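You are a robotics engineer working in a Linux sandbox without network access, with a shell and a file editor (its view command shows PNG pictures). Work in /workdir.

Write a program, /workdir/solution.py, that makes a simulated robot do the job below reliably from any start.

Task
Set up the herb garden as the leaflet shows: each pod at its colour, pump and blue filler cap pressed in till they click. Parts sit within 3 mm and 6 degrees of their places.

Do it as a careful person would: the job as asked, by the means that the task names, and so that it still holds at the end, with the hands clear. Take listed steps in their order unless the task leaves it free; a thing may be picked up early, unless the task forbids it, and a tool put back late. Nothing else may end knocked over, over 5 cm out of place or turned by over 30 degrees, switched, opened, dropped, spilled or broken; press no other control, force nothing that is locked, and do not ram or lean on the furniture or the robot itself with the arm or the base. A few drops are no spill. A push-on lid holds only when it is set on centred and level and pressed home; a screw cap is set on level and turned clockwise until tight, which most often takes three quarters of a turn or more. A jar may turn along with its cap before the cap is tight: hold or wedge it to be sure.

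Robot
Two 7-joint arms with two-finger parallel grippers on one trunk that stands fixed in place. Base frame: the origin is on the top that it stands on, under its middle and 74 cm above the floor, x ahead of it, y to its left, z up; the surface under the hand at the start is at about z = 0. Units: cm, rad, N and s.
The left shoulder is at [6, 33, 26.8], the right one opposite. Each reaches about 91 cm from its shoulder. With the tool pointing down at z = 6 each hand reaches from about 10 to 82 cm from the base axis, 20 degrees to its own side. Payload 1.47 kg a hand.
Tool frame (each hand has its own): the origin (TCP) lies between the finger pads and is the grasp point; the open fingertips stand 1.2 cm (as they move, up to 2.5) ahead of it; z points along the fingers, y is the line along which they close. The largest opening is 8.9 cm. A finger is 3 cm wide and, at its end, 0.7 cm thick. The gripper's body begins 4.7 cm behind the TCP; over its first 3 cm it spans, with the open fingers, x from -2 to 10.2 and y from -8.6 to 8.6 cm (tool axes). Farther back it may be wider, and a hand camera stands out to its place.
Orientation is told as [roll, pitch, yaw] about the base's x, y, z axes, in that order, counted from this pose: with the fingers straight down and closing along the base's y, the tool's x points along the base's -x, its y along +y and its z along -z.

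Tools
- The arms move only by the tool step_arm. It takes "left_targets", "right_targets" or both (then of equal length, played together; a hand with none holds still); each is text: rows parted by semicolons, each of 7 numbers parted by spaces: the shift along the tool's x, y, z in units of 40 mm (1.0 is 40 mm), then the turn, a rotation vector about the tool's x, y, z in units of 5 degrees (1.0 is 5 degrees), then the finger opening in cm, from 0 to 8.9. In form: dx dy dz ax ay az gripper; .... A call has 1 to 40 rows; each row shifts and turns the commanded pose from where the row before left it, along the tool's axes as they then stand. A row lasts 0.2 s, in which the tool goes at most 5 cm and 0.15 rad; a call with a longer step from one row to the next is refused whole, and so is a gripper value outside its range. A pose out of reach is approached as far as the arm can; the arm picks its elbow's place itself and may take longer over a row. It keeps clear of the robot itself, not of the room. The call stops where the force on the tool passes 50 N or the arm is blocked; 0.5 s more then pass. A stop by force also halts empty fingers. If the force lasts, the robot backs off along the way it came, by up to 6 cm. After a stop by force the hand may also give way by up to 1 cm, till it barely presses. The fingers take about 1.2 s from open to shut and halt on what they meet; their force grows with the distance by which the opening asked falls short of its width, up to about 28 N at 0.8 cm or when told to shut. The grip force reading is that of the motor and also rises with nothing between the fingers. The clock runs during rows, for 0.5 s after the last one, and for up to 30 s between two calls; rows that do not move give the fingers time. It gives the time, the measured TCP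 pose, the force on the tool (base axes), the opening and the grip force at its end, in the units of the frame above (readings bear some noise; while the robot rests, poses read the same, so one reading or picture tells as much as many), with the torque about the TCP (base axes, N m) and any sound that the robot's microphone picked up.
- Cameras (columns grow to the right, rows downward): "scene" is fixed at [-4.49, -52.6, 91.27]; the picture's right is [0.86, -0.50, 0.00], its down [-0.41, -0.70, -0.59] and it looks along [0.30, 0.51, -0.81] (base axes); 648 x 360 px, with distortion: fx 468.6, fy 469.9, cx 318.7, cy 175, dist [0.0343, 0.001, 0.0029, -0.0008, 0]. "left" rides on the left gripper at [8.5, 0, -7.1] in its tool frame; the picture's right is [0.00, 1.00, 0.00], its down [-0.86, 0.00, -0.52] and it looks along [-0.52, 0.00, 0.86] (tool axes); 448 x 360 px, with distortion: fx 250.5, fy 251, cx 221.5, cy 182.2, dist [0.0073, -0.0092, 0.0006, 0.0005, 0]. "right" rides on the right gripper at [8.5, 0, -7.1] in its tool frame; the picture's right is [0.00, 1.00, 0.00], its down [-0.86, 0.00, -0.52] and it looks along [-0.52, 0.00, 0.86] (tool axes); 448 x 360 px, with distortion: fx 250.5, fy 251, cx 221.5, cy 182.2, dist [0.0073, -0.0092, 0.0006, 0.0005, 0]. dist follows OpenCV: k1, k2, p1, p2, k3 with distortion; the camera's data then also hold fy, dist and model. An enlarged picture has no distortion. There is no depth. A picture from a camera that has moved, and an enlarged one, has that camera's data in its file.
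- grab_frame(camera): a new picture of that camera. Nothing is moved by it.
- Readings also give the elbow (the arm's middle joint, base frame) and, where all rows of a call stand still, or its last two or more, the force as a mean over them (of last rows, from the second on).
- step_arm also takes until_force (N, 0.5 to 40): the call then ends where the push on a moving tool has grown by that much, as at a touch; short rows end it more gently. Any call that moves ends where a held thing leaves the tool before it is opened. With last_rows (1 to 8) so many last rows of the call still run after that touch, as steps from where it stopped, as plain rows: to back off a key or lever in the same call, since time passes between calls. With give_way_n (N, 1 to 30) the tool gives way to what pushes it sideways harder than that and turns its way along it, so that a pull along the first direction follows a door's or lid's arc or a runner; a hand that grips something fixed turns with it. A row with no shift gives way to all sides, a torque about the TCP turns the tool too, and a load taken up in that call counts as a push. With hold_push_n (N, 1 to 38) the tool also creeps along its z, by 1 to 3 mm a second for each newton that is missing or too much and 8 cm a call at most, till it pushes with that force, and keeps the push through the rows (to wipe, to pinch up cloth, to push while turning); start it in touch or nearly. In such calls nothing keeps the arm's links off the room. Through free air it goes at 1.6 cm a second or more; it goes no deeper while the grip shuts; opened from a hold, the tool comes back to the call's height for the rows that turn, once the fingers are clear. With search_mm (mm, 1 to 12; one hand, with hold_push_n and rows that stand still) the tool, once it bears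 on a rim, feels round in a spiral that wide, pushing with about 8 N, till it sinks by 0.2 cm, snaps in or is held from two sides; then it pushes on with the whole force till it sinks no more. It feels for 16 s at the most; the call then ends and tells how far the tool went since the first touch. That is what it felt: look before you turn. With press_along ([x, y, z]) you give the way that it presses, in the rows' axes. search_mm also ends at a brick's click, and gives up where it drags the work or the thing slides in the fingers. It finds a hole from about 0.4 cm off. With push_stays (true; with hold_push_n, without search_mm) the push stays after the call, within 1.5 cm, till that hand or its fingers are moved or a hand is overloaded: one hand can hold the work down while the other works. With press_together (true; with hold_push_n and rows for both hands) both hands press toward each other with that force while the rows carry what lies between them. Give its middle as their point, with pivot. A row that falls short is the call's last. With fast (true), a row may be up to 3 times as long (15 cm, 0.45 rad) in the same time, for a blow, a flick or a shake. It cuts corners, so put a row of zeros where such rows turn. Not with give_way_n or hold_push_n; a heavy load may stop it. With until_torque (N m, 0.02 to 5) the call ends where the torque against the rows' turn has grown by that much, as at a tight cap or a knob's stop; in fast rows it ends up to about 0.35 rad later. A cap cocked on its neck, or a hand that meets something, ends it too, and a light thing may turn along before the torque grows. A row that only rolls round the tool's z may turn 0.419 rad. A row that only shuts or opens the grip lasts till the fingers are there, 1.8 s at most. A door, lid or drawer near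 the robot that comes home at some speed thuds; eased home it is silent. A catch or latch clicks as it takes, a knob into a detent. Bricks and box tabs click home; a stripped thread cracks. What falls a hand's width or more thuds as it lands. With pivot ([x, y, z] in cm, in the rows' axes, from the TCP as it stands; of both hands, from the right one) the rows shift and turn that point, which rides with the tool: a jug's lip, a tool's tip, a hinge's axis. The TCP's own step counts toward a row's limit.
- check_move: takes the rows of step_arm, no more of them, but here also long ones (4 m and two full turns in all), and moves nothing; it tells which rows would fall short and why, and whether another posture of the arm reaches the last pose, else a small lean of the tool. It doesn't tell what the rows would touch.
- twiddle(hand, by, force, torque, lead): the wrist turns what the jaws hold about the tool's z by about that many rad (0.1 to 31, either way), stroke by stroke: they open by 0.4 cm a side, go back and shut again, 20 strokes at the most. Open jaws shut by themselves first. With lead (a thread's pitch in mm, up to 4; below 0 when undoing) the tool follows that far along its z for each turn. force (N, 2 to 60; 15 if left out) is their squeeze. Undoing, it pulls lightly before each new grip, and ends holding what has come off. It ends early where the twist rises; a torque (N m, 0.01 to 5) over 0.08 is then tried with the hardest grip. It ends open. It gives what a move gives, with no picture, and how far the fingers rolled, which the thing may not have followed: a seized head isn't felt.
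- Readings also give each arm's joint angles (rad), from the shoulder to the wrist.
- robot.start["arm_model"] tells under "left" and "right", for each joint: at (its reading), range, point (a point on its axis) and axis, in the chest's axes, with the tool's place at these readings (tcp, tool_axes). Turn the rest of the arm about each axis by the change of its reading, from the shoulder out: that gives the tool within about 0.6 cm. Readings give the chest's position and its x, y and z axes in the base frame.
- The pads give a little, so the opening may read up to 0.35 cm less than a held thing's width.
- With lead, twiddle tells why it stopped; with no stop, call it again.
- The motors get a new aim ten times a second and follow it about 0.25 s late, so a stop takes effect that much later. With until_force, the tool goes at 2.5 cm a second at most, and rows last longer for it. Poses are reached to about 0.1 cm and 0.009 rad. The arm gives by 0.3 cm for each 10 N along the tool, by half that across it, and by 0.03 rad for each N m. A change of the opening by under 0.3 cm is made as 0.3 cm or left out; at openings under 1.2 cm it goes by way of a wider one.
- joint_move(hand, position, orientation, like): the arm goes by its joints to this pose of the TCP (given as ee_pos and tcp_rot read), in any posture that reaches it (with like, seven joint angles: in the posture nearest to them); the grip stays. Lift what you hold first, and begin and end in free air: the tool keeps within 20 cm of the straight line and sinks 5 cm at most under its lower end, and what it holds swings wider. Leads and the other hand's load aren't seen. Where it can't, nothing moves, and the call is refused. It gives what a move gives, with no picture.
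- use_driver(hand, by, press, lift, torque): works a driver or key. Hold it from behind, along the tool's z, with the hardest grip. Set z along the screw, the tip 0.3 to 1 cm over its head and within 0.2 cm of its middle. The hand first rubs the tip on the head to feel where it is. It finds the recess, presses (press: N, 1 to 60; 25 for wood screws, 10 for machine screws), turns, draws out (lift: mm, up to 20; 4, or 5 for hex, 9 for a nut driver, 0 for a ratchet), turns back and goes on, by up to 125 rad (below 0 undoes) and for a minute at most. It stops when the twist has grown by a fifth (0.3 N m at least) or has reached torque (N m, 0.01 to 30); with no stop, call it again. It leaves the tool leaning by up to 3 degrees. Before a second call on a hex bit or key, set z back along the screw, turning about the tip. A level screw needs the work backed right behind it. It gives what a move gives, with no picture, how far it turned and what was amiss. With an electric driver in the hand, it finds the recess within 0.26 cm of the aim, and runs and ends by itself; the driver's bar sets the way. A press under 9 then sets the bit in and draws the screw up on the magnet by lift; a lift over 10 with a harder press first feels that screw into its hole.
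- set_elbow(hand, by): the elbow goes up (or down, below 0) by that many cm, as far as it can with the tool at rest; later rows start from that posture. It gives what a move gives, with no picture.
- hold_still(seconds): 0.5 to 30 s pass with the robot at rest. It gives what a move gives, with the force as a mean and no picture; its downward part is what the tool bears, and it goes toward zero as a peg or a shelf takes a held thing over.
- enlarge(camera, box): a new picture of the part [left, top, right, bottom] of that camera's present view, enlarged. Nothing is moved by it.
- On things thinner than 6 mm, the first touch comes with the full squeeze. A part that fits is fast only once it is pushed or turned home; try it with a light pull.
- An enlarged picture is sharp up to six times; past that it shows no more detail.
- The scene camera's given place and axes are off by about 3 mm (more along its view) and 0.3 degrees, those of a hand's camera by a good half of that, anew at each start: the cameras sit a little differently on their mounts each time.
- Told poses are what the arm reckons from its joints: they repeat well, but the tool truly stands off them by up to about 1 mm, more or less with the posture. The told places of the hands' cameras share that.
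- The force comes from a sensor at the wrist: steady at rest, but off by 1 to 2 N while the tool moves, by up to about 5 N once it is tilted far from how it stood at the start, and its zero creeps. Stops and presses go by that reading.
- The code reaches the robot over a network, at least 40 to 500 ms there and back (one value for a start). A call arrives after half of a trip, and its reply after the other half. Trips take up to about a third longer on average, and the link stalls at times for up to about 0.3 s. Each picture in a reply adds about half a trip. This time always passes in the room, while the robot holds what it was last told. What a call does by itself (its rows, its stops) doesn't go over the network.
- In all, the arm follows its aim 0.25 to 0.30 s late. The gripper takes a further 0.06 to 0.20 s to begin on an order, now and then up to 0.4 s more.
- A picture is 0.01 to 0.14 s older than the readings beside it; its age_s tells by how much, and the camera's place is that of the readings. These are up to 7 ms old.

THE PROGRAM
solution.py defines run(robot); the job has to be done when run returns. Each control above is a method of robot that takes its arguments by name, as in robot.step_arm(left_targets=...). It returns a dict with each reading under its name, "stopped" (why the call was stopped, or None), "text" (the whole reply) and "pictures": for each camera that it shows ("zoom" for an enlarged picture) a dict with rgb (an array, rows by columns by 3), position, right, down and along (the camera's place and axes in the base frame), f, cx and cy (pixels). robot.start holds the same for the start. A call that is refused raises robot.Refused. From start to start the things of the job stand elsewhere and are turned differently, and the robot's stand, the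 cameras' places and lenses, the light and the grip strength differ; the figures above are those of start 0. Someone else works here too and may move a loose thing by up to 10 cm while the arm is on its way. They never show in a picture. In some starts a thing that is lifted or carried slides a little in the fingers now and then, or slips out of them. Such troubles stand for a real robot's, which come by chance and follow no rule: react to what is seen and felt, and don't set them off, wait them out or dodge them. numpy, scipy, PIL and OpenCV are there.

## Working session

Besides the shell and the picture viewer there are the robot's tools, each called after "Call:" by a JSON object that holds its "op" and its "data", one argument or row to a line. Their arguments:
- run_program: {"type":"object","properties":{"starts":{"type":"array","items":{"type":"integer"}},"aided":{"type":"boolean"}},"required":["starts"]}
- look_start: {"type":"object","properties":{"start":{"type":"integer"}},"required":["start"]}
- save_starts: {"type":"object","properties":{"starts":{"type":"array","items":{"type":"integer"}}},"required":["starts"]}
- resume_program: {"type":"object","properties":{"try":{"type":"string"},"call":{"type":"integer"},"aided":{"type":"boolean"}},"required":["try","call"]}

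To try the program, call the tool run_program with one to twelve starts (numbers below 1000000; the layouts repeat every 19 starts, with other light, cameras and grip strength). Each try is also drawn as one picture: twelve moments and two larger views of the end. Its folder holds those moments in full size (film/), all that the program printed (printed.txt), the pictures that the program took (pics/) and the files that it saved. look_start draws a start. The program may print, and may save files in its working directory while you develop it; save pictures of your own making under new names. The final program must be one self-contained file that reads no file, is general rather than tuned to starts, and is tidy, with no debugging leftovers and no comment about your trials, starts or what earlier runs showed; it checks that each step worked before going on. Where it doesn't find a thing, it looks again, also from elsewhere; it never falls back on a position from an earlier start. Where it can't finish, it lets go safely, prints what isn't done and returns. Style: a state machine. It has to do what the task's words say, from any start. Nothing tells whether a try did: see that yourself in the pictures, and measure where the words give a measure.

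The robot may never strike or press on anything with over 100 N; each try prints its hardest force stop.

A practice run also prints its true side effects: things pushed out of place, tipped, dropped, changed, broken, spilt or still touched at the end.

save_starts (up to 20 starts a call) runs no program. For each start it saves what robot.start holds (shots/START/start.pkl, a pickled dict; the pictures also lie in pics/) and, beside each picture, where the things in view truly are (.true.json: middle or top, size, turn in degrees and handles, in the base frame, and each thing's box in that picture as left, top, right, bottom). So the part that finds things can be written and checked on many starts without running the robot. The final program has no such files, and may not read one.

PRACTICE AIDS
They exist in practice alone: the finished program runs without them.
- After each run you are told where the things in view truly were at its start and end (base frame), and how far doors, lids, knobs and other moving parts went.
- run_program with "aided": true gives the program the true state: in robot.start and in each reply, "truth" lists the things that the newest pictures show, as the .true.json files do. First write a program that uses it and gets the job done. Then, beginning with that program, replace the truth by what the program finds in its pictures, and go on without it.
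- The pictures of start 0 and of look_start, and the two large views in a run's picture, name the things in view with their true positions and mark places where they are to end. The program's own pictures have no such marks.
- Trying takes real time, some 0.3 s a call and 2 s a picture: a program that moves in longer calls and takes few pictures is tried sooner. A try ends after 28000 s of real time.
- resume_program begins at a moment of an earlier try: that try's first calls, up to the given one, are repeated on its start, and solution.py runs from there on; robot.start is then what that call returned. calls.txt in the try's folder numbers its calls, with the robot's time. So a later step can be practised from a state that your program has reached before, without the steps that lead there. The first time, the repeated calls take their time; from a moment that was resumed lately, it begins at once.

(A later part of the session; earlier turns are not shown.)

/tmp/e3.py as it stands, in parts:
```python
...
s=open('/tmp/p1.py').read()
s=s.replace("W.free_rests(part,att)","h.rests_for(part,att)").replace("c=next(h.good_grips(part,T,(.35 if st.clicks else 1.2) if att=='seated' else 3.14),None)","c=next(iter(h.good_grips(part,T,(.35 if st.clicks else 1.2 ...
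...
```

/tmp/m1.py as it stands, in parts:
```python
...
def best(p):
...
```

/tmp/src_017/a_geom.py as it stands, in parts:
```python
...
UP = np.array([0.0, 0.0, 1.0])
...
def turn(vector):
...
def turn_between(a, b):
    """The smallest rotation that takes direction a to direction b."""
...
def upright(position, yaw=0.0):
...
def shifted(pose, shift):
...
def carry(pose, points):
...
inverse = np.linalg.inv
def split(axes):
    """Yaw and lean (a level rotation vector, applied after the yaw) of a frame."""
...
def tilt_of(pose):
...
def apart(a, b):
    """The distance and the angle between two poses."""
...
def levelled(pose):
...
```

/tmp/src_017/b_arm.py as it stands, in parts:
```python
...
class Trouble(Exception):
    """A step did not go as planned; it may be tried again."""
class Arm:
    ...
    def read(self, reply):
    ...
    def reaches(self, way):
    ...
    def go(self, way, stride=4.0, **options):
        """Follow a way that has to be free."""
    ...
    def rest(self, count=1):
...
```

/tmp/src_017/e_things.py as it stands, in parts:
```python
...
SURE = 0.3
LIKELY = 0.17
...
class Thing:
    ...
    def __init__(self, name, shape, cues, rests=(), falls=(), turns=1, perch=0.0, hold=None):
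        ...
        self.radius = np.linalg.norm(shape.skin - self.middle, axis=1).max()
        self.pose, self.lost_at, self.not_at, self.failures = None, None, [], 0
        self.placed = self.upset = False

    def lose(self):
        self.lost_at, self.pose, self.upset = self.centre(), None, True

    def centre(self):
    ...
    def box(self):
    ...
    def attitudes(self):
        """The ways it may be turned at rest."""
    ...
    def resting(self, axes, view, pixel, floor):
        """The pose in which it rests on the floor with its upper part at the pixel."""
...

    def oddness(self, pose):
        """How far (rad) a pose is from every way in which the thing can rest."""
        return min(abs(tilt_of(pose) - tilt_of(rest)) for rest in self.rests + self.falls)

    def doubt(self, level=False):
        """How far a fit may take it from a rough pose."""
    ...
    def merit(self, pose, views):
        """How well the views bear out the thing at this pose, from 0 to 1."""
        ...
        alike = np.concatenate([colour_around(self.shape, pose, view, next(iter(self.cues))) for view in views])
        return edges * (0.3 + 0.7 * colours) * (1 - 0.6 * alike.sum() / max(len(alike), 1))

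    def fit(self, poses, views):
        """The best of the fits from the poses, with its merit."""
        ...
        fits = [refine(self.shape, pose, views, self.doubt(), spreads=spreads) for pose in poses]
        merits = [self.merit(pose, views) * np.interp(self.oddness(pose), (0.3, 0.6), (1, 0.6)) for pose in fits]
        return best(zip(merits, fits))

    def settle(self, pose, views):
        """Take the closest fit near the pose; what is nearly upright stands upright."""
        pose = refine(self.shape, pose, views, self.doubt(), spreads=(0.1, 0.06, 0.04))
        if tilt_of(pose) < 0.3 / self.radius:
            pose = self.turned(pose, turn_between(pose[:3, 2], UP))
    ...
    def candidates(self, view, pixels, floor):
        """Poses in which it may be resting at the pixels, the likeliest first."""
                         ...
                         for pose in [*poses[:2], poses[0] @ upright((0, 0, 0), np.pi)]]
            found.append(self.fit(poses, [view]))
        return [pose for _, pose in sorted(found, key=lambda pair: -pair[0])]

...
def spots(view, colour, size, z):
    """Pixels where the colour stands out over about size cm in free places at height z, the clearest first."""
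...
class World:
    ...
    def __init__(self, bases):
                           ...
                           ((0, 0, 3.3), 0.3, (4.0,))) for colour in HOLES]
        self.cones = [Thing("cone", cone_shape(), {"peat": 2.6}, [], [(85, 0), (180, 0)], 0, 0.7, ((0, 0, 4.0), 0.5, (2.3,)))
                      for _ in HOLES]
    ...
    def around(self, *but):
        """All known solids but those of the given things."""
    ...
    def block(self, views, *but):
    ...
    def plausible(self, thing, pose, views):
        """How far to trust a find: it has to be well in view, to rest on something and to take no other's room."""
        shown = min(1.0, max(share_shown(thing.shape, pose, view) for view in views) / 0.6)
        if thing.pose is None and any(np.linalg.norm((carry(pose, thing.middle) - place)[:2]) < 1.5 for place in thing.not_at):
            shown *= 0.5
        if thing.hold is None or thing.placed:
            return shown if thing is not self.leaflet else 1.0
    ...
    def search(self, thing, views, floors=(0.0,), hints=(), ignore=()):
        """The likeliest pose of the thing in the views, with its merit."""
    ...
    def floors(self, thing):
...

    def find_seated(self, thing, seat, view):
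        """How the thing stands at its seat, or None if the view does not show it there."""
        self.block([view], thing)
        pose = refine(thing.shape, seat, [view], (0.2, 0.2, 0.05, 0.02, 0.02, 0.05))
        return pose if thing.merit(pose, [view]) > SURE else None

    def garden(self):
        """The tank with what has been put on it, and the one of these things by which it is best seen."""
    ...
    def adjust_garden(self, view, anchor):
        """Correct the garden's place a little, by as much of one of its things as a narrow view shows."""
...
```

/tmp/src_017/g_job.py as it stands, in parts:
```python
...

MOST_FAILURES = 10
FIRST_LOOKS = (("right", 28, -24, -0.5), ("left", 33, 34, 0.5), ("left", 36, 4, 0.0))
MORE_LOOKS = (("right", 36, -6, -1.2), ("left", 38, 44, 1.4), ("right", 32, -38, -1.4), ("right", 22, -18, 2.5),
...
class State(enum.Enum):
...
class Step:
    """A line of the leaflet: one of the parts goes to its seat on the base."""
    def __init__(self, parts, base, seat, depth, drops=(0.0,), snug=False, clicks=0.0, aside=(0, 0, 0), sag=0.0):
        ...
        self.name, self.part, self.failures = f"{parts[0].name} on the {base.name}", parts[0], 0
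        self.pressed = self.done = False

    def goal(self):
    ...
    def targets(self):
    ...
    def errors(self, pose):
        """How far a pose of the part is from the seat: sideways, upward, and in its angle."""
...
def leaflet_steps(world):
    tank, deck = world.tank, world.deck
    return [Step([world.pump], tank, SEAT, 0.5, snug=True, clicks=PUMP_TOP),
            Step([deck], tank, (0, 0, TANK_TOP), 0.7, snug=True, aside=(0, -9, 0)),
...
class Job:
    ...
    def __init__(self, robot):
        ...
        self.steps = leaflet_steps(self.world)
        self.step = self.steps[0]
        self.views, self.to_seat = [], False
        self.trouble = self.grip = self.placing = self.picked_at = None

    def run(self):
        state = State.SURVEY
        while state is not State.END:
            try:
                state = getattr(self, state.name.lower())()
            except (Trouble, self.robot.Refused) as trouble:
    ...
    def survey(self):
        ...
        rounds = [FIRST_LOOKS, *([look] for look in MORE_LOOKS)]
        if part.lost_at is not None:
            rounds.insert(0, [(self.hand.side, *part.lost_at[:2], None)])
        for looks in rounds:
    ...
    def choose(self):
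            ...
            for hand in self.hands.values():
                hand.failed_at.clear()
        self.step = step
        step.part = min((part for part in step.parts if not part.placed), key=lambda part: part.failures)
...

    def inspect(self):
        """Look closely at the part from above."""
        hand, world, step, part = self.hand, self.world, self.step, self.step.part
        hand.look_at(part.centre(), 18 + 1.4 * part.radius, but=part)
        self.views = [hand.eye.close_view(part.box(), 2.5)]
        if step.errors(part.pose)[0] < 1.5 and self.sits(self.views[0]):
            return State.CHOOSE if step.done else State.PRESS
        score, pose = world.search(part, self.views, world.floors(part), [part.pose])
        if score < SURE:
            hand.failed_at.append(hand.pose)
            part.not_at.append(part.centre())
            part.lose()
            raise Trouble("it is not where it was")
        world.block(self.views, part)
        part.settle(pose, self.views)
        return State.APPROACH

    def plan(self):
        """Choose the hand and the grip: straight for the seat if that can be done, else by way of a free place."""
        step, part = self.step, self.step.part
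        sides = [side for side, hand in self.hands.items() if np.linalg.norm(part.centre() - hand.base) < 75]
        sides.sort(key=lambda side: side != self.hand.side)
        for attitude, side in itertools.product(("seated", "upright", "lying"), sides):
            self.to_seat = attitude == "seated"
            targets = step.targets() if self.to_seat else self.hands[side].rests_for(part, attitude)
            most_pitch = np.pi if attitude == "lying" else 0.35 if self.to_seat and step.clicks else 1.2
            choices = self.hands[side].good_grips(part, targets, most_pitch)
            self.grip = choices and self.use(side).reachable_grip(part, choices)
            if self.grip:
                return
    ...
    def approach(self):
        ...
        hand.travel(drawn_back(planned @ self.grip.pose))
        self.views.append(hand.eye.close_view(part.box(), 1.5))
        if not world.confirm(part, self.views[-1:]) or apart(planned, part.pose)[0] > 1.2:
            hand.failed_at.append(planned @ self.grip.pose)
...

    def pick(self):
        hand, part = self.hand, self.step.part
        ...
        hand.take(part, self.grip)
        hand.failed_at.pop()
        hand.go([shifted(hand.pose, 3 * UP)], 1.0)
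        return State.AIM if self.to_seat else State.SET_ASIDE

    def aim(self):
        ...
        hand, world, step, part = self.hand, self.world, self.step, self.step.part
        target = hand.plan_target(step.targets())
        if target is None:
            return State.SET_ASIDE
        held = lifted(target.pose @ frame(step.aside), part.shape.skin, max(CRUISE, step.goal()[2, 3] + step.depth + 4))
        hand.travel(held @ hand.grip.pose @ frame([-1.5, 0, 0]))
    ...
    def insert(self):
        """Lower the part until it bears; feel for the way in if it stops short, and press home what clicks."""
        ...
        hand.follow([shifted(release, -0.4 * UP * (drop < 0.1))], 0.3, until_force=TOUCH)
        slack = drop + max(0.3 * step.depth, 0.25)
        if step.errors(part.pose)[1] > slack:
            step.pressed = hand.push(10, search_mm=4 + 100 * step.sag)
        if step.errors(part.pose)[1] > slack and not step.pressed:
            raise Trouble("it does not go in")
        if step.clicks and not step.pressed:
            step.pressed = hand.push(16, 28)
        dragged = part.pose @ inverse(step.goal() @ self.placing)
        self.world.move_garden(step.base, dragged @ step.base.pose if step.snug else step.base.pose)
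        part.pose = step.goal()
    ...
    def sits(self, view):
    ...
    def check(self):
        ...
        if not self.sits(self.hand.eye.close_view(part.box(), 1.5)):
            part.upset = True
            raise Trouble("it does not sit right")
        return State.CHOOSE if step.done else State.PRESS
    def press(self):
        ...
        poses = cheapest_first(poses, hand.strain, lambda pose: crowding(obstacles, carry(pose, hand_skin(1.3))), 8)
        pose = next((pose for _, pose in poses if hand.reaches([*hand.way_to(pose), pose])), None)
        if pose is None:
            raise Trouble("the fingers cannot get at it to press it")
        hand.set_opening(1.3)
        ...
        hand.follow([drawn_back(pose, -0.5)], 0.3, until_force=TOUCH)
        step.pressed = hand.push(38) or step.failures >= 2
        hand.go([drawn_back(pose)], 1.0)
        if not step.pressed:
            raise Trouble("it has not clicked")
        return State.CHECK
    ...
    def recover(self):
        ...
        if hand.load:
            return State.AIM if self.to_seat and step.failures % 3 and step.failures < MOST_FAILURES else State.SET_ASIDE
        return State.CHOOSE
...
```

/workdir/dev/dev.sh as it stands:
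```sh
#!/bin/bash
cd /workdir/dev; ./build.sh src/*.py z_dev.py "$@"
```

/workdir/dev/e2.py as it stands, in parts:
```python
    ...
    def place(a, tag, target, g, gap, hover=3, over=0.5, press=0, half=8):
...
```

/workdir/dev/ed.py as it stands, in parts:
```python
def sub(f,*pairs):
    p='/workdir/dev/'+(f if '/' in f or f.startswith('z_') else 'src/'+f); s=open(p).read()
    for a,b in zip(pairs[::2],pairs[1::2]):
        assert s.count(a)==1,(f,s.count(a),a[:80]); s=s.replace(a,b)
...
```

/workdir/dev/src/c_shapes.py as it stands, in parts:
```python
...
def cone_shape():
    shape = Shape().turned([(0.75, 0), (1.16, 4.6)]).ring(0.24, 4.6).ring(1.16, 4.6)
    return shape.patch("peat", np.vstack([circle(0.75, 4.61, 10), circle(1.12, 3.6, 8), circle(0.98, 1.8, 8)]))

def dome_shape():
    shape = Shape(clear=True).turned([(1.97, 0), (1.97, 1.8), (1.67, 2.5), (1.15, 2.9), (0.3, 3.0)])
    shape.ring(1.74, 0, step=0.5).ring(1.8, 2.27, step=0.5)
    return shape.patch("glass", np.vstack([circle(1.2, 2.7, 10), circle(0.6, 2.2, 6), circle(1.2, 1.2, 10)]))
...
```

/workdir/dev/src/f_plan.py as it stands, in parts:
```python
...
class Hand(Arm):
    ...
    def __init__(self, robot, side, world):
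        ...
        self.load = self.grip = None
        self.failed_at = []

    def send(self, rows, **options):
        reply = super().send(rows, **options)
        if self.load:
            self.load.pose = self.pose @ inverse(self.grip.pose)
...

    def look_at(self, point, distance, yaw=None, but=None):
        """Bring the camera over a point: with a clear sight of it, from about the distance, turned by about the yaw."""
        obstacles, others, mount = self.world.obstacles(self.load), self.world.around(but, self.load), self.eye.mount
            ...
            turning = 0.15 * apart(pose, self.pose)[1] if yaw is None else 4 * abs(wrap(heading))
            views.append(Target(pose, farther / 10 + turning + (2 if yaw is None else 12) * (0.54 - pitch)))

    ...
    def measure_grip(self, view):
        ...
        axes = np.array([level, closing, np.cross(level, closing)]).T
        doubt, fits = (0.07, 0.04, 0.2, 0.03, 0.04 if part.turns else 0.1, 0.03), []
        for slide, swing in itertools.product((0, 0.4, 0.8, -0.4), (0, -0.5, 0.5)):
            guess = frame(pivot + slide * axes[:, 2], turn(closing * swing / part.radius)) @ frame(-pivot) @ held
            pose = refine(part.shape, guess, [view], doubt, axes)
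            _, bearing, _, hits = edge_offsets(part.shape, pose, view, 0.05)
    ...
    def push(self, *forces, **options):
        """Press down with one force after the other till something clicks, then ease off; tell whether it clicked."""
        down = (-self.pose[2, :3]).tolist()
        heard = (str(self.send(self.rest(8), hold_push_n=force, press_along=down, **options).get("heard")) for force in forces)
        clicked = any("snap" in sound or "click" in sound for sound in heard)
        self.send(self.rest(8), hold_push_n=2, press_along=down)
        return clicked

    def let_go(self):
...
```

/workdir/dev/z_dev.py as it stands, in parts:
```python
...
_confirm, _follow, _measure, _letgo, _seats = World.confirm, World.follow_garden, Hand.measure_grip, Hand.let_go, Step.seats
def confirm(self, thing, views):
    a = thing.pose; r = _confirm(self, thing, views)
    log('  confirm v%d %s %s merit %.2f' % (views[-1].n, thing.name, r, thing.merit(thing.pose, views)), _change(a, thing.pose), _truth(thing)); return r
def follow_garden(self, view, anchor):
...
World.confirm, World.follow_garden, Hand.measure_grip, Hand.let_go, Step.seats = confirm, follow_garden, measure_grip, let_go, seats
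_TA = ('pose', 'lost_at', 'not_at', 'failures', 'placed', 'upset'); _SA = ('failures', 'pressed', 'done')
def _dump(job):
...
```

```bash
cd /workdir/dev; python - <<'E'
exec(open('ed.py').read())
sub('c_shapes.py','''Shape().turned([(0.75, 0), (1.16, 4.6)]).ring(0.24, 4.6).ring(1.16, 4.6)''','''Shape().turned([(0.81, 0), (1.2, 4.4)]).ring(0.3, 4.4).ring(1.18, 4.4)''',
'circle(0.75, 4.61, 10), circle(1.12, 3.6, 8), circle(0.98, 1.8, 8)','circle(0.75, 4.41, 10), circle(1.14, 3.5, 8), circle(1.0, 1.8, 8)',
'(1.97, 1.8), (1.67, 2.5), (1.15, 2.9)','(1.97, 1.9), (1.75, 2.5), (1.19, 2.9)','ring(1.8, 2.27, step=0.5)','ring(1.88, 2.19, step=0.5)')

sub('e_things.py','((0, 0, 4.0), 0.5, (2.3,))','((0, 0, 3.8), 0.5, (2.3,))',
'''        return edges * (0.3 + 0.7 * colours) * (1 - 0.6 * alike.sum() / max(len(alike), 1))
''','''        ribs = 1.4 * ribs_agree(self.shape, pose, views) if self.shape.ribs else 1
        return edges * ribs * (0.3 + 0.7 * colours) * (1 - 0.6 * alike.sum() / max(len(alike), 1))
''',
'''        merits = [self.merit(pose, views) * np.interp(self.oddness(pose), (0.3, 0.6), (1, 0.6)) for pose in fits]
        return best(zip(merits, fits))
''','''        return best((self.merit(pose, views) * self.usualness(pose), pose) for pose in fits)
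''',
'''    def oddness(self, pose):
        """How far (rad) a pose is from every way in which the thing can rest."""
        return min(abs(tilt_of(pose) - tilt_of(rest)) for rest in self.rests + self.falls)
''','''    def usualness(self, pose):
        """1 for an upright pose; less for a tilted one, and least if the thing cannot rest so."""
        oddness = min(abs(tilt_of(pose) - tilt_of(rest)) for rest in self.rests + self.falls)
        return np.interp(oddness, (0.3, 0.6), (1, 0.7)) * np.interp(tilt_of(pose), (0.1, 0.3), (1, 0.93))

    def alternatives(self, pose):
        """The pose and, as a round thing looks much the same from many sides, its other attitudes in that place."""
        return [pose, *(self.turned(pose, axes @ pose[:3, :3].T) for axes in self.attitudes() if not self.turns)]
''',
'''        """Take the closest fit near the pose; what is nearly upright stands upright."""
        pose = refine(''','''        """Take the closest fit near the pose; what is nearly upright stands upright."""
        _, pose = self.fit(self.alternatives(pose), views)
        pose = refine(''',
'''            found.append(self.fit(poses, [view]))
''','''            found.append(self.fit(poses + self.alternatives(poses[0])[1:2], [view]))
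''',
'''        pose = refine(thing.shape, seat, [view], (0.2, 0.2, 0.05, 0.02, 0.02, 0.05))
        return pose if thing.merit(pose, [view]) > SURE else None
''','''        pose = refine(thing.shape, seat, [view], (0.2, 0.2, 0.05, 0.02, 0.02, 0.05))
        rival, _ = thing.fit(thing.alternatives(shifted(seat, 0.5 * UP)), [view])
        return pose if thing.merit(pose, [view]) > max(LIKELY, 0.75 * rival) else None
''')

sub('f_plan.py','''        doubt, fits = (0.07, 0.04, 0.2, 0.03, 0.04 if part.turns else 0.1, 0.03), []
        for slide, swing in itertools.product((0, 0.4, 0.8, -0.4), (0, -0.5, 0.5)):
''','''        stiff, loose, fits = (0.003,) * 3, (0.03, 0.04 if part.turns else 0.1, 0.03), []
        for slide, swing, play in [(0, 0, stiff), *itertools.product((0, 0.4, 0.8, -0.4), (0, -0.5, 0.5), [loose])]:
''','pose = refine(part.shape, guess, [view], doubt, axes)','pose = refine(part.shape, guess, [view], (0.07, 0.04, 0.2, *play), axes)')
E
cat > /tmp/s1.py <<'E'
exec(open('/workdir/dev/lv.py').read())
import re
stat={}
for r in sorted(glob.glob('/workdir/runs/'+sys.argv[1])):
    run=r.split('/')[-1]
    for n in re.findall(r'seated v(\d+) ',open(r+'/log.txt').read()):
        v=lv(run,int(n)); W,p=world_at(v); p.upset=True; an=W.garden()[1]; a=an.pose; seat=p.pose; W.adjust_garden(v,an); seat=an.pose@inverse(a)@seat; W.block([v],p)
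        pose = refine(p.shape, seat, [v], (0.2, 0.2, 0.05, 0.02, 0.02, 0.05)); m=p.merit(pose,[v]); e=rate(p.shape,pose,[v])[0]
        rival, q = p.fit(p.alternatives(shifted(seat, 0.5 * UP)), [v]); k=p.name.split()[-1]
        if m<.33 or m/rival<.88: print(run,n,k,'e%.2f %.2f %.2f'%(e,m,m/rival),carry(inverse(seat)@q,p.middle)-p.middle,'t%.0f'%np.degrees(tilt_of(q)))
        stat.setdefault(k,[]).append([e,m,m/rival])
for k,a in stat.items(): print(k,len(a),np.median(a,0),np.min(a,0))
E
export OMP_NUM_THREADS=1; python /tmp/m1.py "01[57]_*" | cut -c1-60 | grep -v "post 0" > /tmp/m1.txt & python /tmp/s1.py "01[57]_*"; wait; cat /tmp/m1.txt
```

```text
015_start0 59 dome e0.70 0.51 0.81 [ 0.01 -0.   -0.26] t2
015_start0 92 hood e0.28 0.24 0.29 [ 0.17 -1.18 -0.04] t2
015_start3 17 pump e0.29 0.18 0.42 [0.05 0.24 0.8 ] t1
015_start3 113 hood e0.31 0.28 0.39 [ 0.12 -1.22 -0.02] t2
017_start2 21 pump e0.74 0.32 1.02 [ 0.02 -0.19  0.25] t2
017_start2 113 cap e0.44 0.19 0.44 [-0.18  0.17 -0.35] t59
017_start2 114 cap e0.71 0.52 0.64 [0.13 0.   0.68] t48
017_start23 16 pump e0.75 0.28 1.14 [ 0.01 -0.06  0.11] t3
017_start23 91 cap e0.50 0.37 0.47 [-0.13 -0.27  0.9 ] t41
017_start23 92 cap e0.55 0.41 0.54 [-0.06 -0.16  0.72] t41
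017_start23 93 cap e0.54 0.41 0.54 [-0.07 -0.1   0.68] t39
017_start26 15 pump e0.69 0.35 0.86 [-0.   -0.11  0.21] t1
017_start28 74 dome e0.70 0.56 0.87 [-0.03 -0.02 -0.25] t1
017_start28 84 dome e0.62 0.50 0.84 [ 0.06 -0.03 -0.22] t1
pump 7 [0.74 0.35 0.99] [0.29 0.18 0.42]
deck 9 [0.82 0.71 1.  ] [0.78 0.35 0.96]
pod 28 [0.79 0.79 1.02] [0.68 0.66 0.97]
cone 28 [0.92 0.86 1.38] [0.87 0.72 1.04]
dome 28 [0.72 0.55 0.97] [0.57 0.45 0.81]
cap 10 [0.76 0.53 0.78] [0.44 0.19 0.44]
post 5 [0.76 0.54 1.02] [0.7  0.46 0.98]
hood 11 [0.79 0.68 1.09] [0.28 0.24 0.29]
15 0 43 cone 0.70 [-0.02 -0.02 -0.23] [ 0. -0.  0.] | old 0.
15 0 91 hood 0.79 [ 0.02  0.01 -0.23] [-1.2 -0.5  0.7] | old
15 1 38 cone 0.66 [-0.   -0.02 -0.39] [ 0.5 -0.4  0. ] | old
15 1 53 cone 0.70 [-0.05 -0.03 -0.26] [-1.  -1.1 -0.1] | old
15 3 51 cone 0.66 [-0.37 -0.01 -0.02] [-0.8  2.5  0.2] | old
17 2 14 pump 0.51 [-0.02  0.02  0.31] [-0.  0.  0.] | old 0.
17 2 25 deck 0.65 [ 0.07 -0.02  0.57] [ 0.2 -4.8  0.2] | old
17 2 51 cone 0.72 [-0.16 -0.   -0.22] [ 0.   2.4 -0. ] | old
17 2 56 cone 0.66 [ 0.03  0.02 -0.22] [-0.5 -0.5 -0.1] | old
17 23 6 pump 0.48 [ 0.15 -0.01  0.12] [-0.2  6.2 -0.2] | old
17 23 46 cone 0.74 [-0.01  0.03 -0.24] [-0.5 -0.8 -0.1] | ol
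17 23 51 cone 0.73 [-0.03  0.01 -0.25] [ 0.  -0.8 -0. ] | ol
17 23 76 dome 0.50 [-0.    0.03  0.16] [-2.8  2.6 -0.4] | ol
17 23 86 cap 0.43 [-0.12  0.01  0.02] [ 0.  34.9 -0.1] | old
17 23 89 cap 0.41 [-0.04  0.01  0.24] [-0.1  3.5 -0.1] | old
17 26 6 pump 0.63 [-0.17 -0.01  0.67] [-0.6  1.   0.1] | old
17 26 9 pump 0.83 [ 0.15 -0.01  0.2 ] [ 0.   2.2 -0.2] | old
17 26 19 deck 0.74 [0.09 0.03 0.55] [-0.4 -0.5 -0.1] | old 0
17 26 64 cone 0.69 [-0.02 -0.01  0.26] [ 0.  -1.  -0.4] | ol
17 26 73 cone 0.80 [-0.05 -0.01 -0.16] [ 0.1 -4.3 -0.2] | ol
17 28 65 dome 0.40 [-0.02  0.03 -0.05] [ 0.7  6.2 -0.3] | ol
pump 27 [ 0.71 -0.01 -0.01 -0.01 -0.04 -0.26 -0.05] [0.09 0.
deck 10 [ 0.74  0.03 -0.   -0.04  0.02 -0.07 -0.01] [0.06 0.
pod 28 [ 0.69  0.   -0.    0.03  0.01  0.09  0.  ] [0.02 0.0
cone 20 [ 0.7  -0.04  0.   -0.13  0.08 -0.75 -0.03] [0.05 0.
dome 26 [ 0.53 -0.02  0.    0.04 -0.01  0.29  0.02] [0.05 0.
cap 12 [ 0.73 -0.01 -0.01  0.01 -0.21 -0.31 -0.05] [0.13 0.0
post 15 [ 0.58  0.02 -0.   -0.05 -0.07  0.11  0.23] [0.08 0.
hood 10 [ 0.8  -0.01 -0.01  0.02 -0.12  0.08 -0.06] [0.03 0.
```

```bash
cd /workdir/dev; python - <<'E'
exec(open('ed.py').read())
sub('e_things.py','''        self.pose, self.lost_at, self.not_at, self.failures = None, None, [], 0
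''','''        self.pose, self.lost_at, self.failures = None, [], 0
''','''        self.lost_at, self.pose, self.upset = self.centre(), None, True
''','''        self.lost_at.append(self.centre())
        self.pose, self.upset = None, True
''','''        if thing.pose is None and any(np.linalg.norm((carry(pose, thing.middle) - place)[:2]) < 1.5 for place in thing.not_at):
            shown *= 0.5
''','''        if thing.pose is None and sum(np.linalg.norm((carry(pose, thing.middle) - place)[:2]) < 2 for place in thing.lost_at) > 1:
            shown *= 0.5
''')
sub('f_plan.py','''        self.failed_at = []

    def send(self, rows, **options):
        reply = super().send(rows, **options)
''','''        self.failed_at, self.clicked = [], False

    def send(self, rows, **options):
        reply = super().send(rows, **options)
        self.clicked |= any(sound in str(reply.get("heard")) for sound in ("snap", "click"))
''','''        heard = (str(self.send(self.rest(8), hold_push_n=force, press_along=down, **options).get("heard")) for force in forces)
        clicked = any("snap" in sound or "click" in sound for sound in heard)
        self.send(self.rest(8), hold_push_n=2, press_along=down)
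        return clicked
''','''        for force in forces:
            if not self.clicked:
                self.send(self.rest(8), hold_push_n=force, press_along=down, **options)
        self.send(self.rest(8), hold_push_n=2, press_along=down)
''','till something clicks, then ease off; tell whether it clicked."""','till something clicks, then ease off."""',
'''    def look_at(self, point, distance, yaw=None, but=None):
        """Bring the camera over a point: with a clear sight of it, from about the distance, turned by about the yaw."""''',
'''    def look_at(self, point, distance, yaw=None, slant=0.0, but=None):
        """Bring the camera over a point, with a clear sight of it: at about this distance, yaw and slant."""''',
'(2 if yaw is None else 12) * (0.54 - pitch)','(3 if yaw is None else 12) * abs(0.54 - slant - pitch)')
sub('g_job.py','self.pressed = self.done = False','self.pressed = self.jammed = self.done = False',
'Step([world.pump], tank, SEAT, 0.5,','Step([world.pump], tank, SEAT, 0.8,',
'self.views, self.to_seat = [], False','self.views, self.to_seat, self.tries = [], False, 0',
'''        if part.lost_at is not None:
            rounds.insert(0, [(self.hand.side, *part.lost_at[:2], None)])''','''        if part.lost_at:
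            rounds.insert(0, [(self.hand.side, *part.lost_at[-1][:2], None)])''',
'''                hand.failed_at.clear()
''','''                hand.failed_at, hand.clicked = [], False
''')
between('g_job.py','    def inspect(self):','    def plan(self):','''    def inspect(self):
        """Look closely at the part from above and, if it does not stand upright, also at a slant."""
        hand, world, step, part = self.hand, self.world, self.step, self.step.part
        hand.look_at(part.centre(), 18 + 1.4 * part.radius, but=part)
        self.views = [hand.eye.close_view(part.box(), 2.5)]
        jammed, step.jammed = step.jammed, False
        if not jammed and step.errors(part.pose)[0] < 1.5 and self.sits(self.views[0]):
            return State.CHOOSE if step.done else State.PRESS
        score, pose = world.search(part, self.views, world.floors(part), [part.pose])
        if score < SURE:
            hand.failed_at.append(hand.pose)
            part.lose()
            raise Trouble("it is not where it was")
        world.settle(part, pose, self.views)
        if tilt_of(part.pose) > 0.15:
            hand.look_at(part.centre(), 18 + 1.4 * part.radius, slant=0.54, but=part)
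            self.see_again()
        return State.APPROACH

    def see_again(self):
        """Make sure of the part's pose by one more view of it."""
        hand, part = self.hand, self.step.part
        self.views.append(hand.eye.close_view(part.box(), 1.5))
        if not self.world.confirm(part, self.views):
            hand.failed_at.append(hand.pose)
            part.lose()
            raise Trouble("it is no longer where it was")

''')
between('g_job.py','        self.views.append(hand.eye.close_view(part.box(), 1.5))\n        if not world.confirm','    def pick(','''        self.see_again()
        if not part.turns:
            part.pose = part.turned(part.pose, turn_between(planned[:3, 2], part.pose[:3, 2]) @ planned[:3, :3] @ part.pose[:3, :3].T)
        for shorter in (0, 0.15, 0.3):
            grip = self.grip._replace(pose=drawn_back(self.grip.pose, shorter))
            if apart(planned, part.pose)[1] < 0.2 and shorter < part.hold[1] and hand.make_room(part.pose @ grip.pose, grip.width):
                self.grip = grip
                return State.PICK
        if len(self.views) > 4:
            raise Trouble("there is no room for the fingers")
        return State.APPROACH

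''')
between('e_things.py','    def confirm(','    def find_seated(','''    def settle(self, thing, pose, views):
        self.block(views, thing)
        thing.settle(pose, views)

    def confirm(self, thing, views):
        """Fit the thing to all the views if the newest shows it where it was taken to be; tell whether it does."""
        self.block(views, thing)
        _, pose = thing.fit([thing.pose, *match(thing.shape, [thing.pose], views[-1], 1.0, 1)], views[-1:])
        thing.settle(thing.fit([thing.pose, pose], views)[1], views)
        merits = [thing.merit(thing.pose, [view]) for view in views]
        return merits[-1] > max(0.8 * SURE, 0.5 * merits[0])

''')
sub('g_job.py','''        hand.failed_at.pop()
''','''        hand.failed_at.pop()
        part.upset, self.tries = True, 0
''','''        target = hand.plan_target(step.targets())
        if target is None:
            return State.SET_ASIDE
        held =''','''        self.tries += 1
        target = hand.plan_target(step.targets())
        if target is None or self.tries > TRIES_PER_GRIP:
            return State.SET_ASIDE
        held =''','MOST_FAILURES = 10\n','MOST_FAILURES = 12\nTRIES_PER_GRIP = 3\n',
'''        slack = drop + max(0.3 * step.depth, 0.25)
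        if step.errors(part.pose)[1] > slack:
            step.pressed = hand.push(10, search_mm=4 + 100 * step.sag)
        if step.errors(part.pose)[1] > slack and not step.pressed:
            raise Trouble("it does not go in")
        if step.clicks and not step.pressed:
            step.pressed = hand.push(16, 28)
        dragged = part.pose @ inverse(step.goal() @ self.placing)
''','''        slack = drop + 0.25 + 0.2 * step.depth
        if step.errors(part.pose)[1] > slack:
            hand.push(10, search_mm=4 + 100 * step.sag)
        if step.errors(part.pose)[1] > slack and not hand.clicked:
            raise Trouble("it does not go in")
        if step.clicks and not hand.clicked:
            hand.push(16, 28)
        dragged = levelled(part.pose) @ inverse(step.goal() @ self.placing)
''','''        step = self.step
        self.world.adjust_garden(view, self.world.garden()[1])
        pose = self.world.find_seated(step.part, step.goal(), view)
        if not (step.clicks and step.pressed) and (pose is None or not step.seats(pose)):
            return False
        step.part.pose = step.goal()
        step.part.placed = step.done = step.pressed or not step.clicks
''','''        step = self.step
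        clicked = bool(step.clicks) and any(hand.clicked for hand in self.hands.values())
        self.world.adjust_garden(view, self.world.garden()[1])
        pose = self.world.find_seated(step.part, step.goal(), view)
        if not clicked and (pose is None or not step.seats(pose)):
            return False
        step.part.pose = step.goal()
        step.part.placed = step.done = clicked or not step.clicks
''','self.pressed = self.jammed = self.done = False','self.jammed = self.done = False',
'''            part.upset = True
            raise Trouble("it does not sit right")''','''            raise Trouble("it does not sit right")''',
'''        pose = next((pose for _, pose in poses if hand.reaches([*hand.way_to(pose), pose])), None)
''','''        pose = next((pose for _, pose in poses if hand.reaches([*hand.way_to(pose), pose])), None)
        step.jammed = True
''','''        step.pressed = hand.push(38) or step.failures >= 2
        hand.go([drawn_back(pose)], 1.0)
        if not step.pressed:
''','''        if hand.pose[2, 3] < pose[2, 3] + 0.55:
            hand.push(30, 38)
        hand.go([drawn_back(pose)], 1.0)
        if not hand.clicked:
''','State.AIM if self.to_seat and step.failures % 3 and step.failures < MOST_FAILURES','State.AIM if self.to_seat and step.failures < MOST_FAILURES')
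sub('z_dev.py',"('pose', 'lost_at', 'not_at', 'failures', 'placed', 'upset'); _SA = ('failures', 'pressed', 'done')","('pose', 'lost_at', 'failures', 'placed', 'upset'); _SA = ('failures', 'jammed', 'done')",
"thing.merit(thing.pose, views)), _change","thing.merit(thing.pose, views[-1:])), _change")
E
cat > /tmp/s2.py <<'E'
exec(open('/workdir/dev/lv.py').read())
import re
stat={}
for r in sorted(glob.glob('/workdir/runs/'+sys.argv[1])):
    run=r.split('/')[-1]
    for n,ok in re.findall(r'confirm v(\d+) [a-z ]+ (True|False)',open(r+'/log.txt').read()):
        n=int(n); V=[lv(run,n-1),lv(run,n)]; W,p=world_at(V[0]); p.upset=True; t0=time.time()
        sc,pose=W.search(p,V[:1],W.floors(p),[p.pose]); W.settle(p,pose,V[:1]); t1=np.degrees(tilt_of(p.pose)); r=W.confirm(p,V); t2=np.degrees(tilt_of(p.pose))
        m=[p.merit(p.pose,[v]) for v in V]; k=p.name.split()[-1]
        if not r or ok=='False' or (max(t1,t2)>3 and k!='pump') or abs(t1-t2)>6 or sc<.4 or m[1]<.35 or m[1]<.65*m[0]: print(run[1:3],run[9:],n,k,ok,r,'%.2f'%sc,np.array(m),'t%.0f t%.0f'%(t1,t2),flush=True)
        stat.setdefault(k,[]).append([sc,*m,time.time()-t0])
for k,a in stat.items(): print(k,len(a),np.median(a,0),np.min(a,0))
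E
export OMP_NUM_THREADS=1; python /tmp/s2.py "015_*" > /tmp/m1.txt & python /tmp/s2.py "017_*"; wait; cat /tmp/m1.txt
```

```text
17 2 23 deck True True 1.05 [0.79 0.69] t4 t4
17 2 74 dome True True 0.70 [0.6  0.58] t0 t13
17 2 97 cap True True 0.24 [1.01 1.01] t91 t91
17 2 102 cap True True 0.62 [0.91 0.81] t46 t44
17 23 8 pump False False 0.71 [0.53 0.03] t0 t0
17 23 69 dome True True 0.72 [0.54 0.5 ] t0 t15
17 23 74 dome True True 0.76 [0.55 0.66] t0 t15
17 23 79 dome True True 0.72 [0.58 0.61] t0 t14
17 23 107 post False False 0.38 [0.34 0.07] t12 t13
17 23 109 post False False 0.47 [0.37 0.14] t11 t6
17 23 111 post False False 0.43 [0.36 0.06] t9 t9
17 23 113 post False False 0.43 [0.22 0.24] t11 t23
17 23 121 post False False 0.62 [0.31 0.2 ] t3 t7
17 26 43 cone True True 0.94 [0.77 0.68] t8 t0
17 26 63 cone True True 0.70 [0.57 0.72] t83 t83
17 26 66 cone True True 0.37 [0.3 0.6] t83 t85
17 26 72 cone True True 0.46 [0.33 0.46] t84 t83
17 26 75 cone True True 0.67 [0.59 0.44] t84 t84
17 26 80 dome True True 0.80 [0.66 0.45] t0 t13
17 26 106 post True True 0.77 [0.48 0.5 ] t3 t0
17 26 118 post False True 0.43 [0.34 0.39] t11 t15
17 26 120 post False False 0.44 [0.54 0.16] t88 t92
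17 26 122 post False True 0.59 [0.47 0.41] t92 t94
17 26 124 post False False 0.36 [0.41 0.04] t2 t3
17 26 126 post False True 0.56 [0.59 0.4 ] t92 t90
17 26 128 post False True 0.63 [0.52 0.41] t92 t91
17 28 43 cone True True 0.97 [0.72 0.8 ] t8 t0
17 28 58 cone True True 1.02 [0.76 0.74] t8 t0
17 28 76 dome True True 0.86 [0.71 0.44] t0 t0
17 28 81 dome True True 0.76 [0.63 0.54] t16 t0
pump 13 [0.8  0.63 0.62 0.46] [0.51 0.42 0.03 0.41]
deck 4 [0.98 0.73 0.66 0.8 ] [0.85 0.61 0.6  0.76]
pod 16 [1.12 0.9  0.78 0.99] [0.88 0.74 0.67 0.91]
cone 20 [1.   0.76 0.72 0.85] [0.37 0.3  0.44 0.66]
dome 17 [0.76 0.6  0.54 1.15] [0.64 0.51 0.44 0.91]
cap 6 [0.68 0.82 0.82 0.92] [0.24 0.6  0.68 0.88]
post 15 [0.56 0.41 0.36 1.12] [0.36 0.22 0.04 0.64]
hood 2 [0.77 0.57 0.75 1.17] [0.76 0.57 0.69 1.04]
15 0 46 cone True True 0.94 [0.76 0.71] t12 t0
15 0 56 dome True True 0.73 [0.6  0.64] t0 t13
15 0 61 dome True True 0.71 [0.56 0.6 ] t0 t17
15 0 62 dome True True 0.85 [0.62 0.61] t18 t18
15 1 11 deck True True 1.00 [0.73 0.45] t0 t0
15 1 56 dome True True 0.79 [0.54 0.66] t7 t0
15 1 61 dome True True 0.69 [0.64 0.58] t0 t22
15 1 66 dome True True 0.87 [0.55 0.67] t8 t0
15 2 11 pump True True 0.73 [0.56 0.52] t96 t90
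15 3 8 pump True True 0.70 [0.66 0.57] t81 t90
15 3 10 pump True True 0.84 [0.55 0.54] t102 t90
15 3 19 deck True True 1.03 [0.56 0.47] t4 t4
15 3 24 deck True True 1.03 [0.75 0.38] t0 t2
15 3 69 dome True True 0.72 [0.58 0.5 ] t0 t15
15 3 89 cap True True 0.66 [0.74 0.66] t48 t46
pump 13 [0.78 0.56 0.6  0.52] [0.7  0.47 0.52 0.45]
deck 4 [1.01 0.7  0.46 1.1 ] [0.92 0.56 0.38 0.89]
pod 12 [1.16 0.89 0.76 1.05] [0.82 0.71 0.59 0.81]
cone 12 [1.1  0.81 0.75 0.88] [0.9  0.46 0.66 0.69]
dome 13 [0.75 0.6  0.57 1.24] [0.69 0.54 0.43 1.  ]
cap 3 [0.97 0.73 0.77 1.  ] [0.66 0.71 0.66 0.84]
post 3 [0.71 0.51 0.5  1.87] [0.59 0.48 0.37 1.7 ]
hood 4 [0.7  0.49 0.59 1.21] [0.58 0.33 0.49 1.09]
```

```bash
cd /workdir/dev; python - <<'E'
exec(open('ed.py').read())
sub('e_things.py','''    def settle(self, pose, views):
        """Take the closest fit near the pose; what is nearly upright stands upright."""
''','''    def settle(self, pose, views, propped):
        """Take the closest fit near the pose; what leans a little stands upright unless something props it up."""
''','if tilt_of(pose) < 0.3 / self.radius:','if tilt_of(pose) < (0.3 if propped else 1.1) / self.radius:',
'''    def settle(self, thing, pose, views):
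        self.block(views, thing)
        thing.settle(pose, views)
''','''    def props_up(self, thing, pose):
        """Whether something beside the thing's middle stands higher than the ground under it."""
        *middle, top = carry(pose, thing.middle)
        planes = self.around(thing).planes
        under, beside = ([heights(planes, circle(radius, z, 24, middle)).max(0).min(0) < 0 for z in np.arange(0.4, top, 0.4)]
                         for radius in (0.3, 0.85 * thing.radius))
        return any(outer.any() and not inner.all() for inner, outer in zip(under, beside))

    def settle(self, thing, pose, views):
        self.block(views, thing)
        thing.settle(pose, views, thing.radius > 10 or self.props_up(thing, pose))
''','thing.settle(thing.fit([thing.pose, pose], views)[1], views)','self.settle(thing, thing.fit([thing.pose, pose], views)[1], views)')
E
cat > /tmp/s3.py <<'E'
exec(open('/workdir/dev/lv.py').read())
ims=[]
for run,ns in eval(sys.argv[1]):
  for n in ns:
    v=lv(run,n); W,p=world_at(v); p.upset=True; t0=time.time()
    sc,pose=W.search(p,[v],W.floors(p),[p.pose] if p.pose is not None else []); W.block([v],p)
    print(run,n,'%.1fs %.2f'%(time.time()-t0,sc),desc(pose),pose is not None and np.array(rate(p.shape,pose,[v])),pose is not None and W.plausible(p,pose,[v]))
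    ims.append(overlay(v,[(p.shape,pose)],400/v.size[0],run[-2:]+' '+str(n)+' '+p.name))
mont(ims,4)
E
export OMP_NUM_THREADS=1; python /tmp/s3.py "[('017_start2',(96,)),('017_start23',(106,112,114,120)),('017_start26',(117,118,119,120,121,123,125))]"
```

```text
017_start2 96 0.1s 0.24 [34.27 -6.34  0.9 ] y-166.8 t8.4 [0.48 0.57] 1.0
017_start23 106 0.6s 0.38 [19.81 -4.81 -0.39] y-61.6 t9.0 [0.52 0.65] 1.0
017_start23 112 0.5s 0.43 [22.   -8.17 -0.53] y119.2 t10.3 [0.5  0.65] 1.0
017_start23 114 1.6s 0.42 [ 31.03 -17.48   9.53] y96.4 t92.1 [0.67 0.87] 0.7809983896940419
017_start23 120 1.7s 0.62 [38.33  1.18  7.22] y89.6 t2.6 [0.49 0.97] 1.0
017_start26 117 0.7s 0.43 [19.9  -5.19 -0.41] y95.3 t10.2 [0.61 0.61] 1.0
017_start26 118 1.0s 0.41 [18.82  3.31  2.34] y90.3 t87.7 [0.5  0.86] 0.9930555555555556
017_start26 119 1.2s 0.44 [ 20.27 -14.28   1.86] y93.0 t89.8 [0.71 0.74] 0.8161512027491409
017_start26 120 0.6s 0.20 [18.01 -0.25  1.17] y-82.3 t83.6 [0.26 0.78] 1.0
017_start26 121 1.0s 0.59 [ 20.34 -14.36   1.76] y93.7 t91.5 [0.67 0.92] 1.0
017_start26 123 0.5s 0.36 [20.21 -9.31 -0.32] y93.8 t2.1 [0.54 0.51] 1.0
017_start26 125 1.7s 0.56 [ 20.35 -14.37   1.73] y-85.2 t91.4 [0.65 0.93] 1.0
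```

View /tmp/a.png

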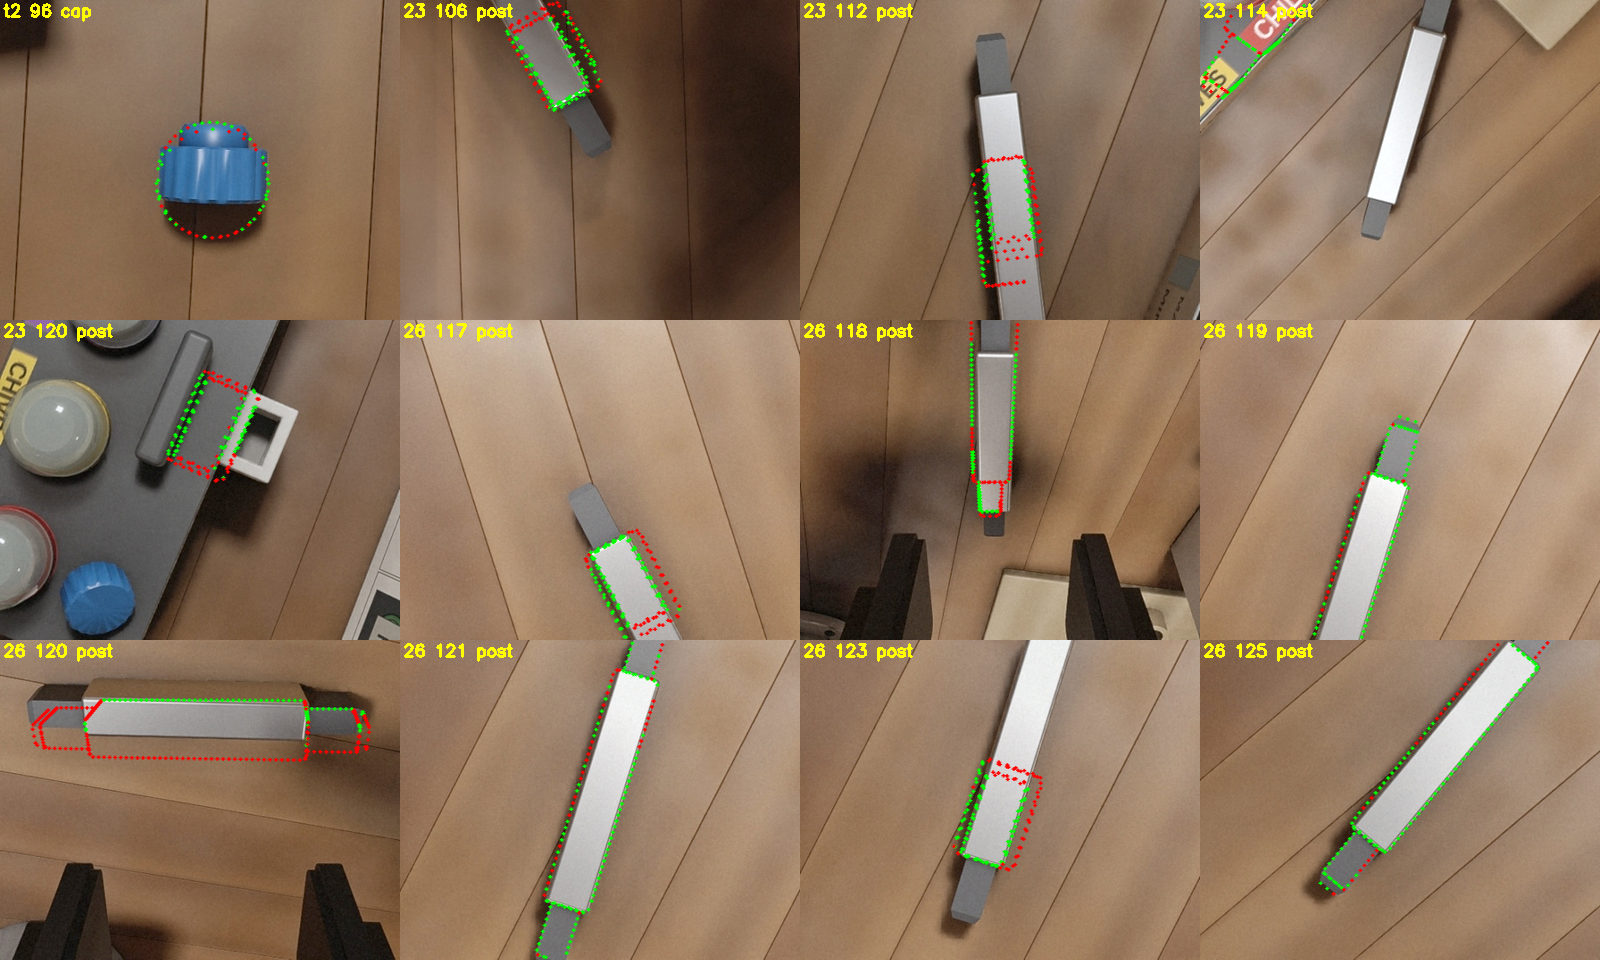

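```bash
cd /workdir/dev; python - <<'E'
exec(open('ed.py').read())
between('e_things.py','    def attitudes(self):','    def resting(','''    def attitudes(self):
        """The ways it may be turned at rest: a list of them for each tilt."""
        count = int(2 * np.pi * self.radius / max(1.2 * self.shape.step, 0.8))
        for rest in self.rests + self.falls * self.upset:
            alike = 1 if abs(rest[2, 2]) < 0.999 else self.turns or count
            yield [turn(UP * yaw) @ rest for yaw in np.arange(0, count / alike) * 2 * np.pi / count]

''')
between('e_things.py','    def alternatives(self','    def doubt(','''    def alternatives(self, pose):
        """The pose, and the other attitudes in its place that may be mistaken for it."""
        if self.turns:
            return [pose, pose @ upright((0, 0, 0), np.pi / 2)][:self.turns]
        return [pose, *(self.turned(pose, axes @ pose[:3, :3].T) for axes in itertools.chain(*self.attitudes()))]

''')
between('e_things.py','    def candidates(self','def best(pairs)','''    def candidates(self, view, pixels, floor):
        """Poses in which it may be resting at the pixels, the likeliest first."""
        found = []
        for pixel, attitudes in itertools.product(pixels, self.attitudes()):
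            poses = [self.resting(axes, view, pixel, floor) for axes in attitudes]
            poses = match(self.shape, poses, view, 0.9 * self.radius, 2)
            if self.radius > 6:
                swings = [turn(UP * shift / self.radius) for shift in np.arange(-1.5, 1.6, 0.5)]
                poses = [match(self.shape, [self.turned(pose, swing) for swing in swings], view, 3, 1)[0]
                         for pose in [*poses, poses[0] @ upright((0, 0, 0), np.pi)]]
            found.append(self.fit(poses, [view]))
        return [pose for _, pose in sorted(found, key=lambda pair: -pair[0])]


''')
between('e_things.py','        score, pose = thing.fit(hints, views)','    def floors(','''        found = [thing.fit(hints, views)] if hints else []
        for view, floor in itertools.product(views, floors):
            self.block([view], thing, self.pod_board, *ignore)
            pixels = [pixel for colour, size in thing.cues.items() if size
                      for pixel in spots(view, colour, size, floor + thing.perch + 1.5)]
            self.block([view], thing, *ignore)
            found += [thing.fit([pose], views) for pose in thing.candidates(view, pixels, floor)[:3]]

        def trust(pose):
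            expected = any(np.linalg.norm(carry(pose - hint, thing.middle)[:2]) < 1.5 for hint in hints)
            return self.plausible(thing, pose, views) * (3 if not any(thing.cues.values()) else 1.3 if expected else 1)

        return best((score * trust(pose), pose) for score, pose in found)

''')
E
cat > /tmp/d1.py <<'E'
exec(open('/workdir/dev/lv.py').read())
v=lv('017_start2',96); W,p=world_at(v); W.block([v],p,W.pod_board)
print(v.eye,v.focal,spots(v,'blue',2.8,2.0)); s=v.reduced(2.8/8*v.focal/(v.eye[2]-2)); l=s.colour('blue'); print(l.shape,l.max(),(l>.5).sum())
r,c=np.nonzero(l>.5); P=s.point_at(np.c_[c,r],2.0); print(P.mean(0),v.shows(P).mean())
E
export OMP_NUM_THREADS=1; python /tmp/d1.py;  python /tmp/s3.py "[('017_start2',(96,)),('017_start23',(106,112,114,120)),('017_start26',(117,118,119,120,121,123,125))]"
```

```text
[34.14 -5.99 21.62] 848.8 [[231.55 186.57]]
(22, 28) 0.9999993 36
[34.31 -6.29  2.  ] 1.0
017_start2 96 0.2s 1.21 [34.37 -5.11  1.84] y-3.1 t91.0 [0.91 0.88] 1.0
017_start23 106 1.0s 0.38 [19.81 -4.81 -0.39] y-61.6 t9.0 [0.52 0.65] 1.0
017_start23 112 0.7s 0.72 [17.94  0.18  1.16] y-60.1 t93.5 [0.66 0.87] 1.0
017_start23 114 2.2s 0.42 [ 31.02 -17.49   9.53] y96.2 t92.0 [0.67 0.87] 0.7809983896940419
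017_start23 120 3.8s 0.67 [39.59  0.71  8.44] y179.9 t3.3 [0.54 0.93] 1.0
017_start26 117 1.9s 0.43 [19.9  -5.19 -0.41] y95.3 t10.2 [0.61 0.61] 1.0
017_start26 118 1.9s 0.54 [18.82  3.31  2.34] y90.3 t87.7 [0.5  0.86] 0.9930555555555556
017_start26 119 2.1s 0.49 [19.11  0.08  1.94] y-84.3 t90.8 [0.7  0.96] 0.7838283828382838
017_start26 120 1.1s 0.27 [ 20.19 -14.31   1.79] y-178.2 t90.1 [0.35 0.49] 1.0
017_start26 121 2.0s 0.76 [ 20.34 -14.36   1.76] y93.7 t91.5 [0.67 0.92] 1.0
017_start26 123 0.7s 0.63 [ 20.37 -14.35   1.45] y-84.4 t91.1 [0.7  0.96] 1.0
017_start26 125 1.2s 0.56 [ 20.35 -14.37   1.73] y-85.2 t91.4 [0.65 0.93] 1.0
```

```bash
cd /workdir/dev; cat > /tmp/d1.py <<'E'
exec(open('/workdir/dev/lv.py').read())
ims=[]
for run,n in (('017_start23',114),('017_start26',120),('017_start26',121)):
    v=lv(run,n); W,p=world_at(v); p.upset=True; W.block([v],p,W.pod_board); px=spots(v,'grey',4,2.1); print(px.round(0).tolist())
    for att in list(p.attitudes())[1:]:
        p.attitudes=lambda: [att]
        c=p.candidates(v,px,0); m,pose=p.fit(c[:1],[v]); del p.attitudes
        print(n,'%.2f'%m,desc(pose),pose[2,:2],np.array(rate(p.shape,pose,[v])))
        ims.append(overlay(v,[(p.shape,pose)],480/v.size[0],str(n)))
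mont(ims[::2]+ims[1::2],3)
E
OMP_NUM_THREADS=1 python /tmp/d1.py
```

```text
[[251.0, 39.0], [196.0, 218.0]]
114 0.22 [ 24.51 -12.63   0.54] y-150.6 t84.5 [0. 1.] [0.37 0.49]
114 0.38 [ 24.86 -12.36  -0.01] y-60.0 t84.6 [ 1.   -0.02] [0.44 0.91]
[[143.0, 84.0]]
120 0.21 [ 20.19 -14.31   1.79] y-178.2 t90.1 [-0.06  1.  ] [0.35 0.49]
120 0.20 [17.99 -0.25  1.13] y-82.1 t83.4 [-0.99 -0.01] [0.26 0.78]
[[210.0, 232.0], [277.0, 4.0]]
121 0.25 [19.67  0.04  1.89] y3.2 t88.5 [-0.03  1.  ] [0.39 0.54]
121 0.59 [ 20.34 -14.36   1.76] y93.7 t91.5 [-1.   -0.02] [0.67 0.92]
```

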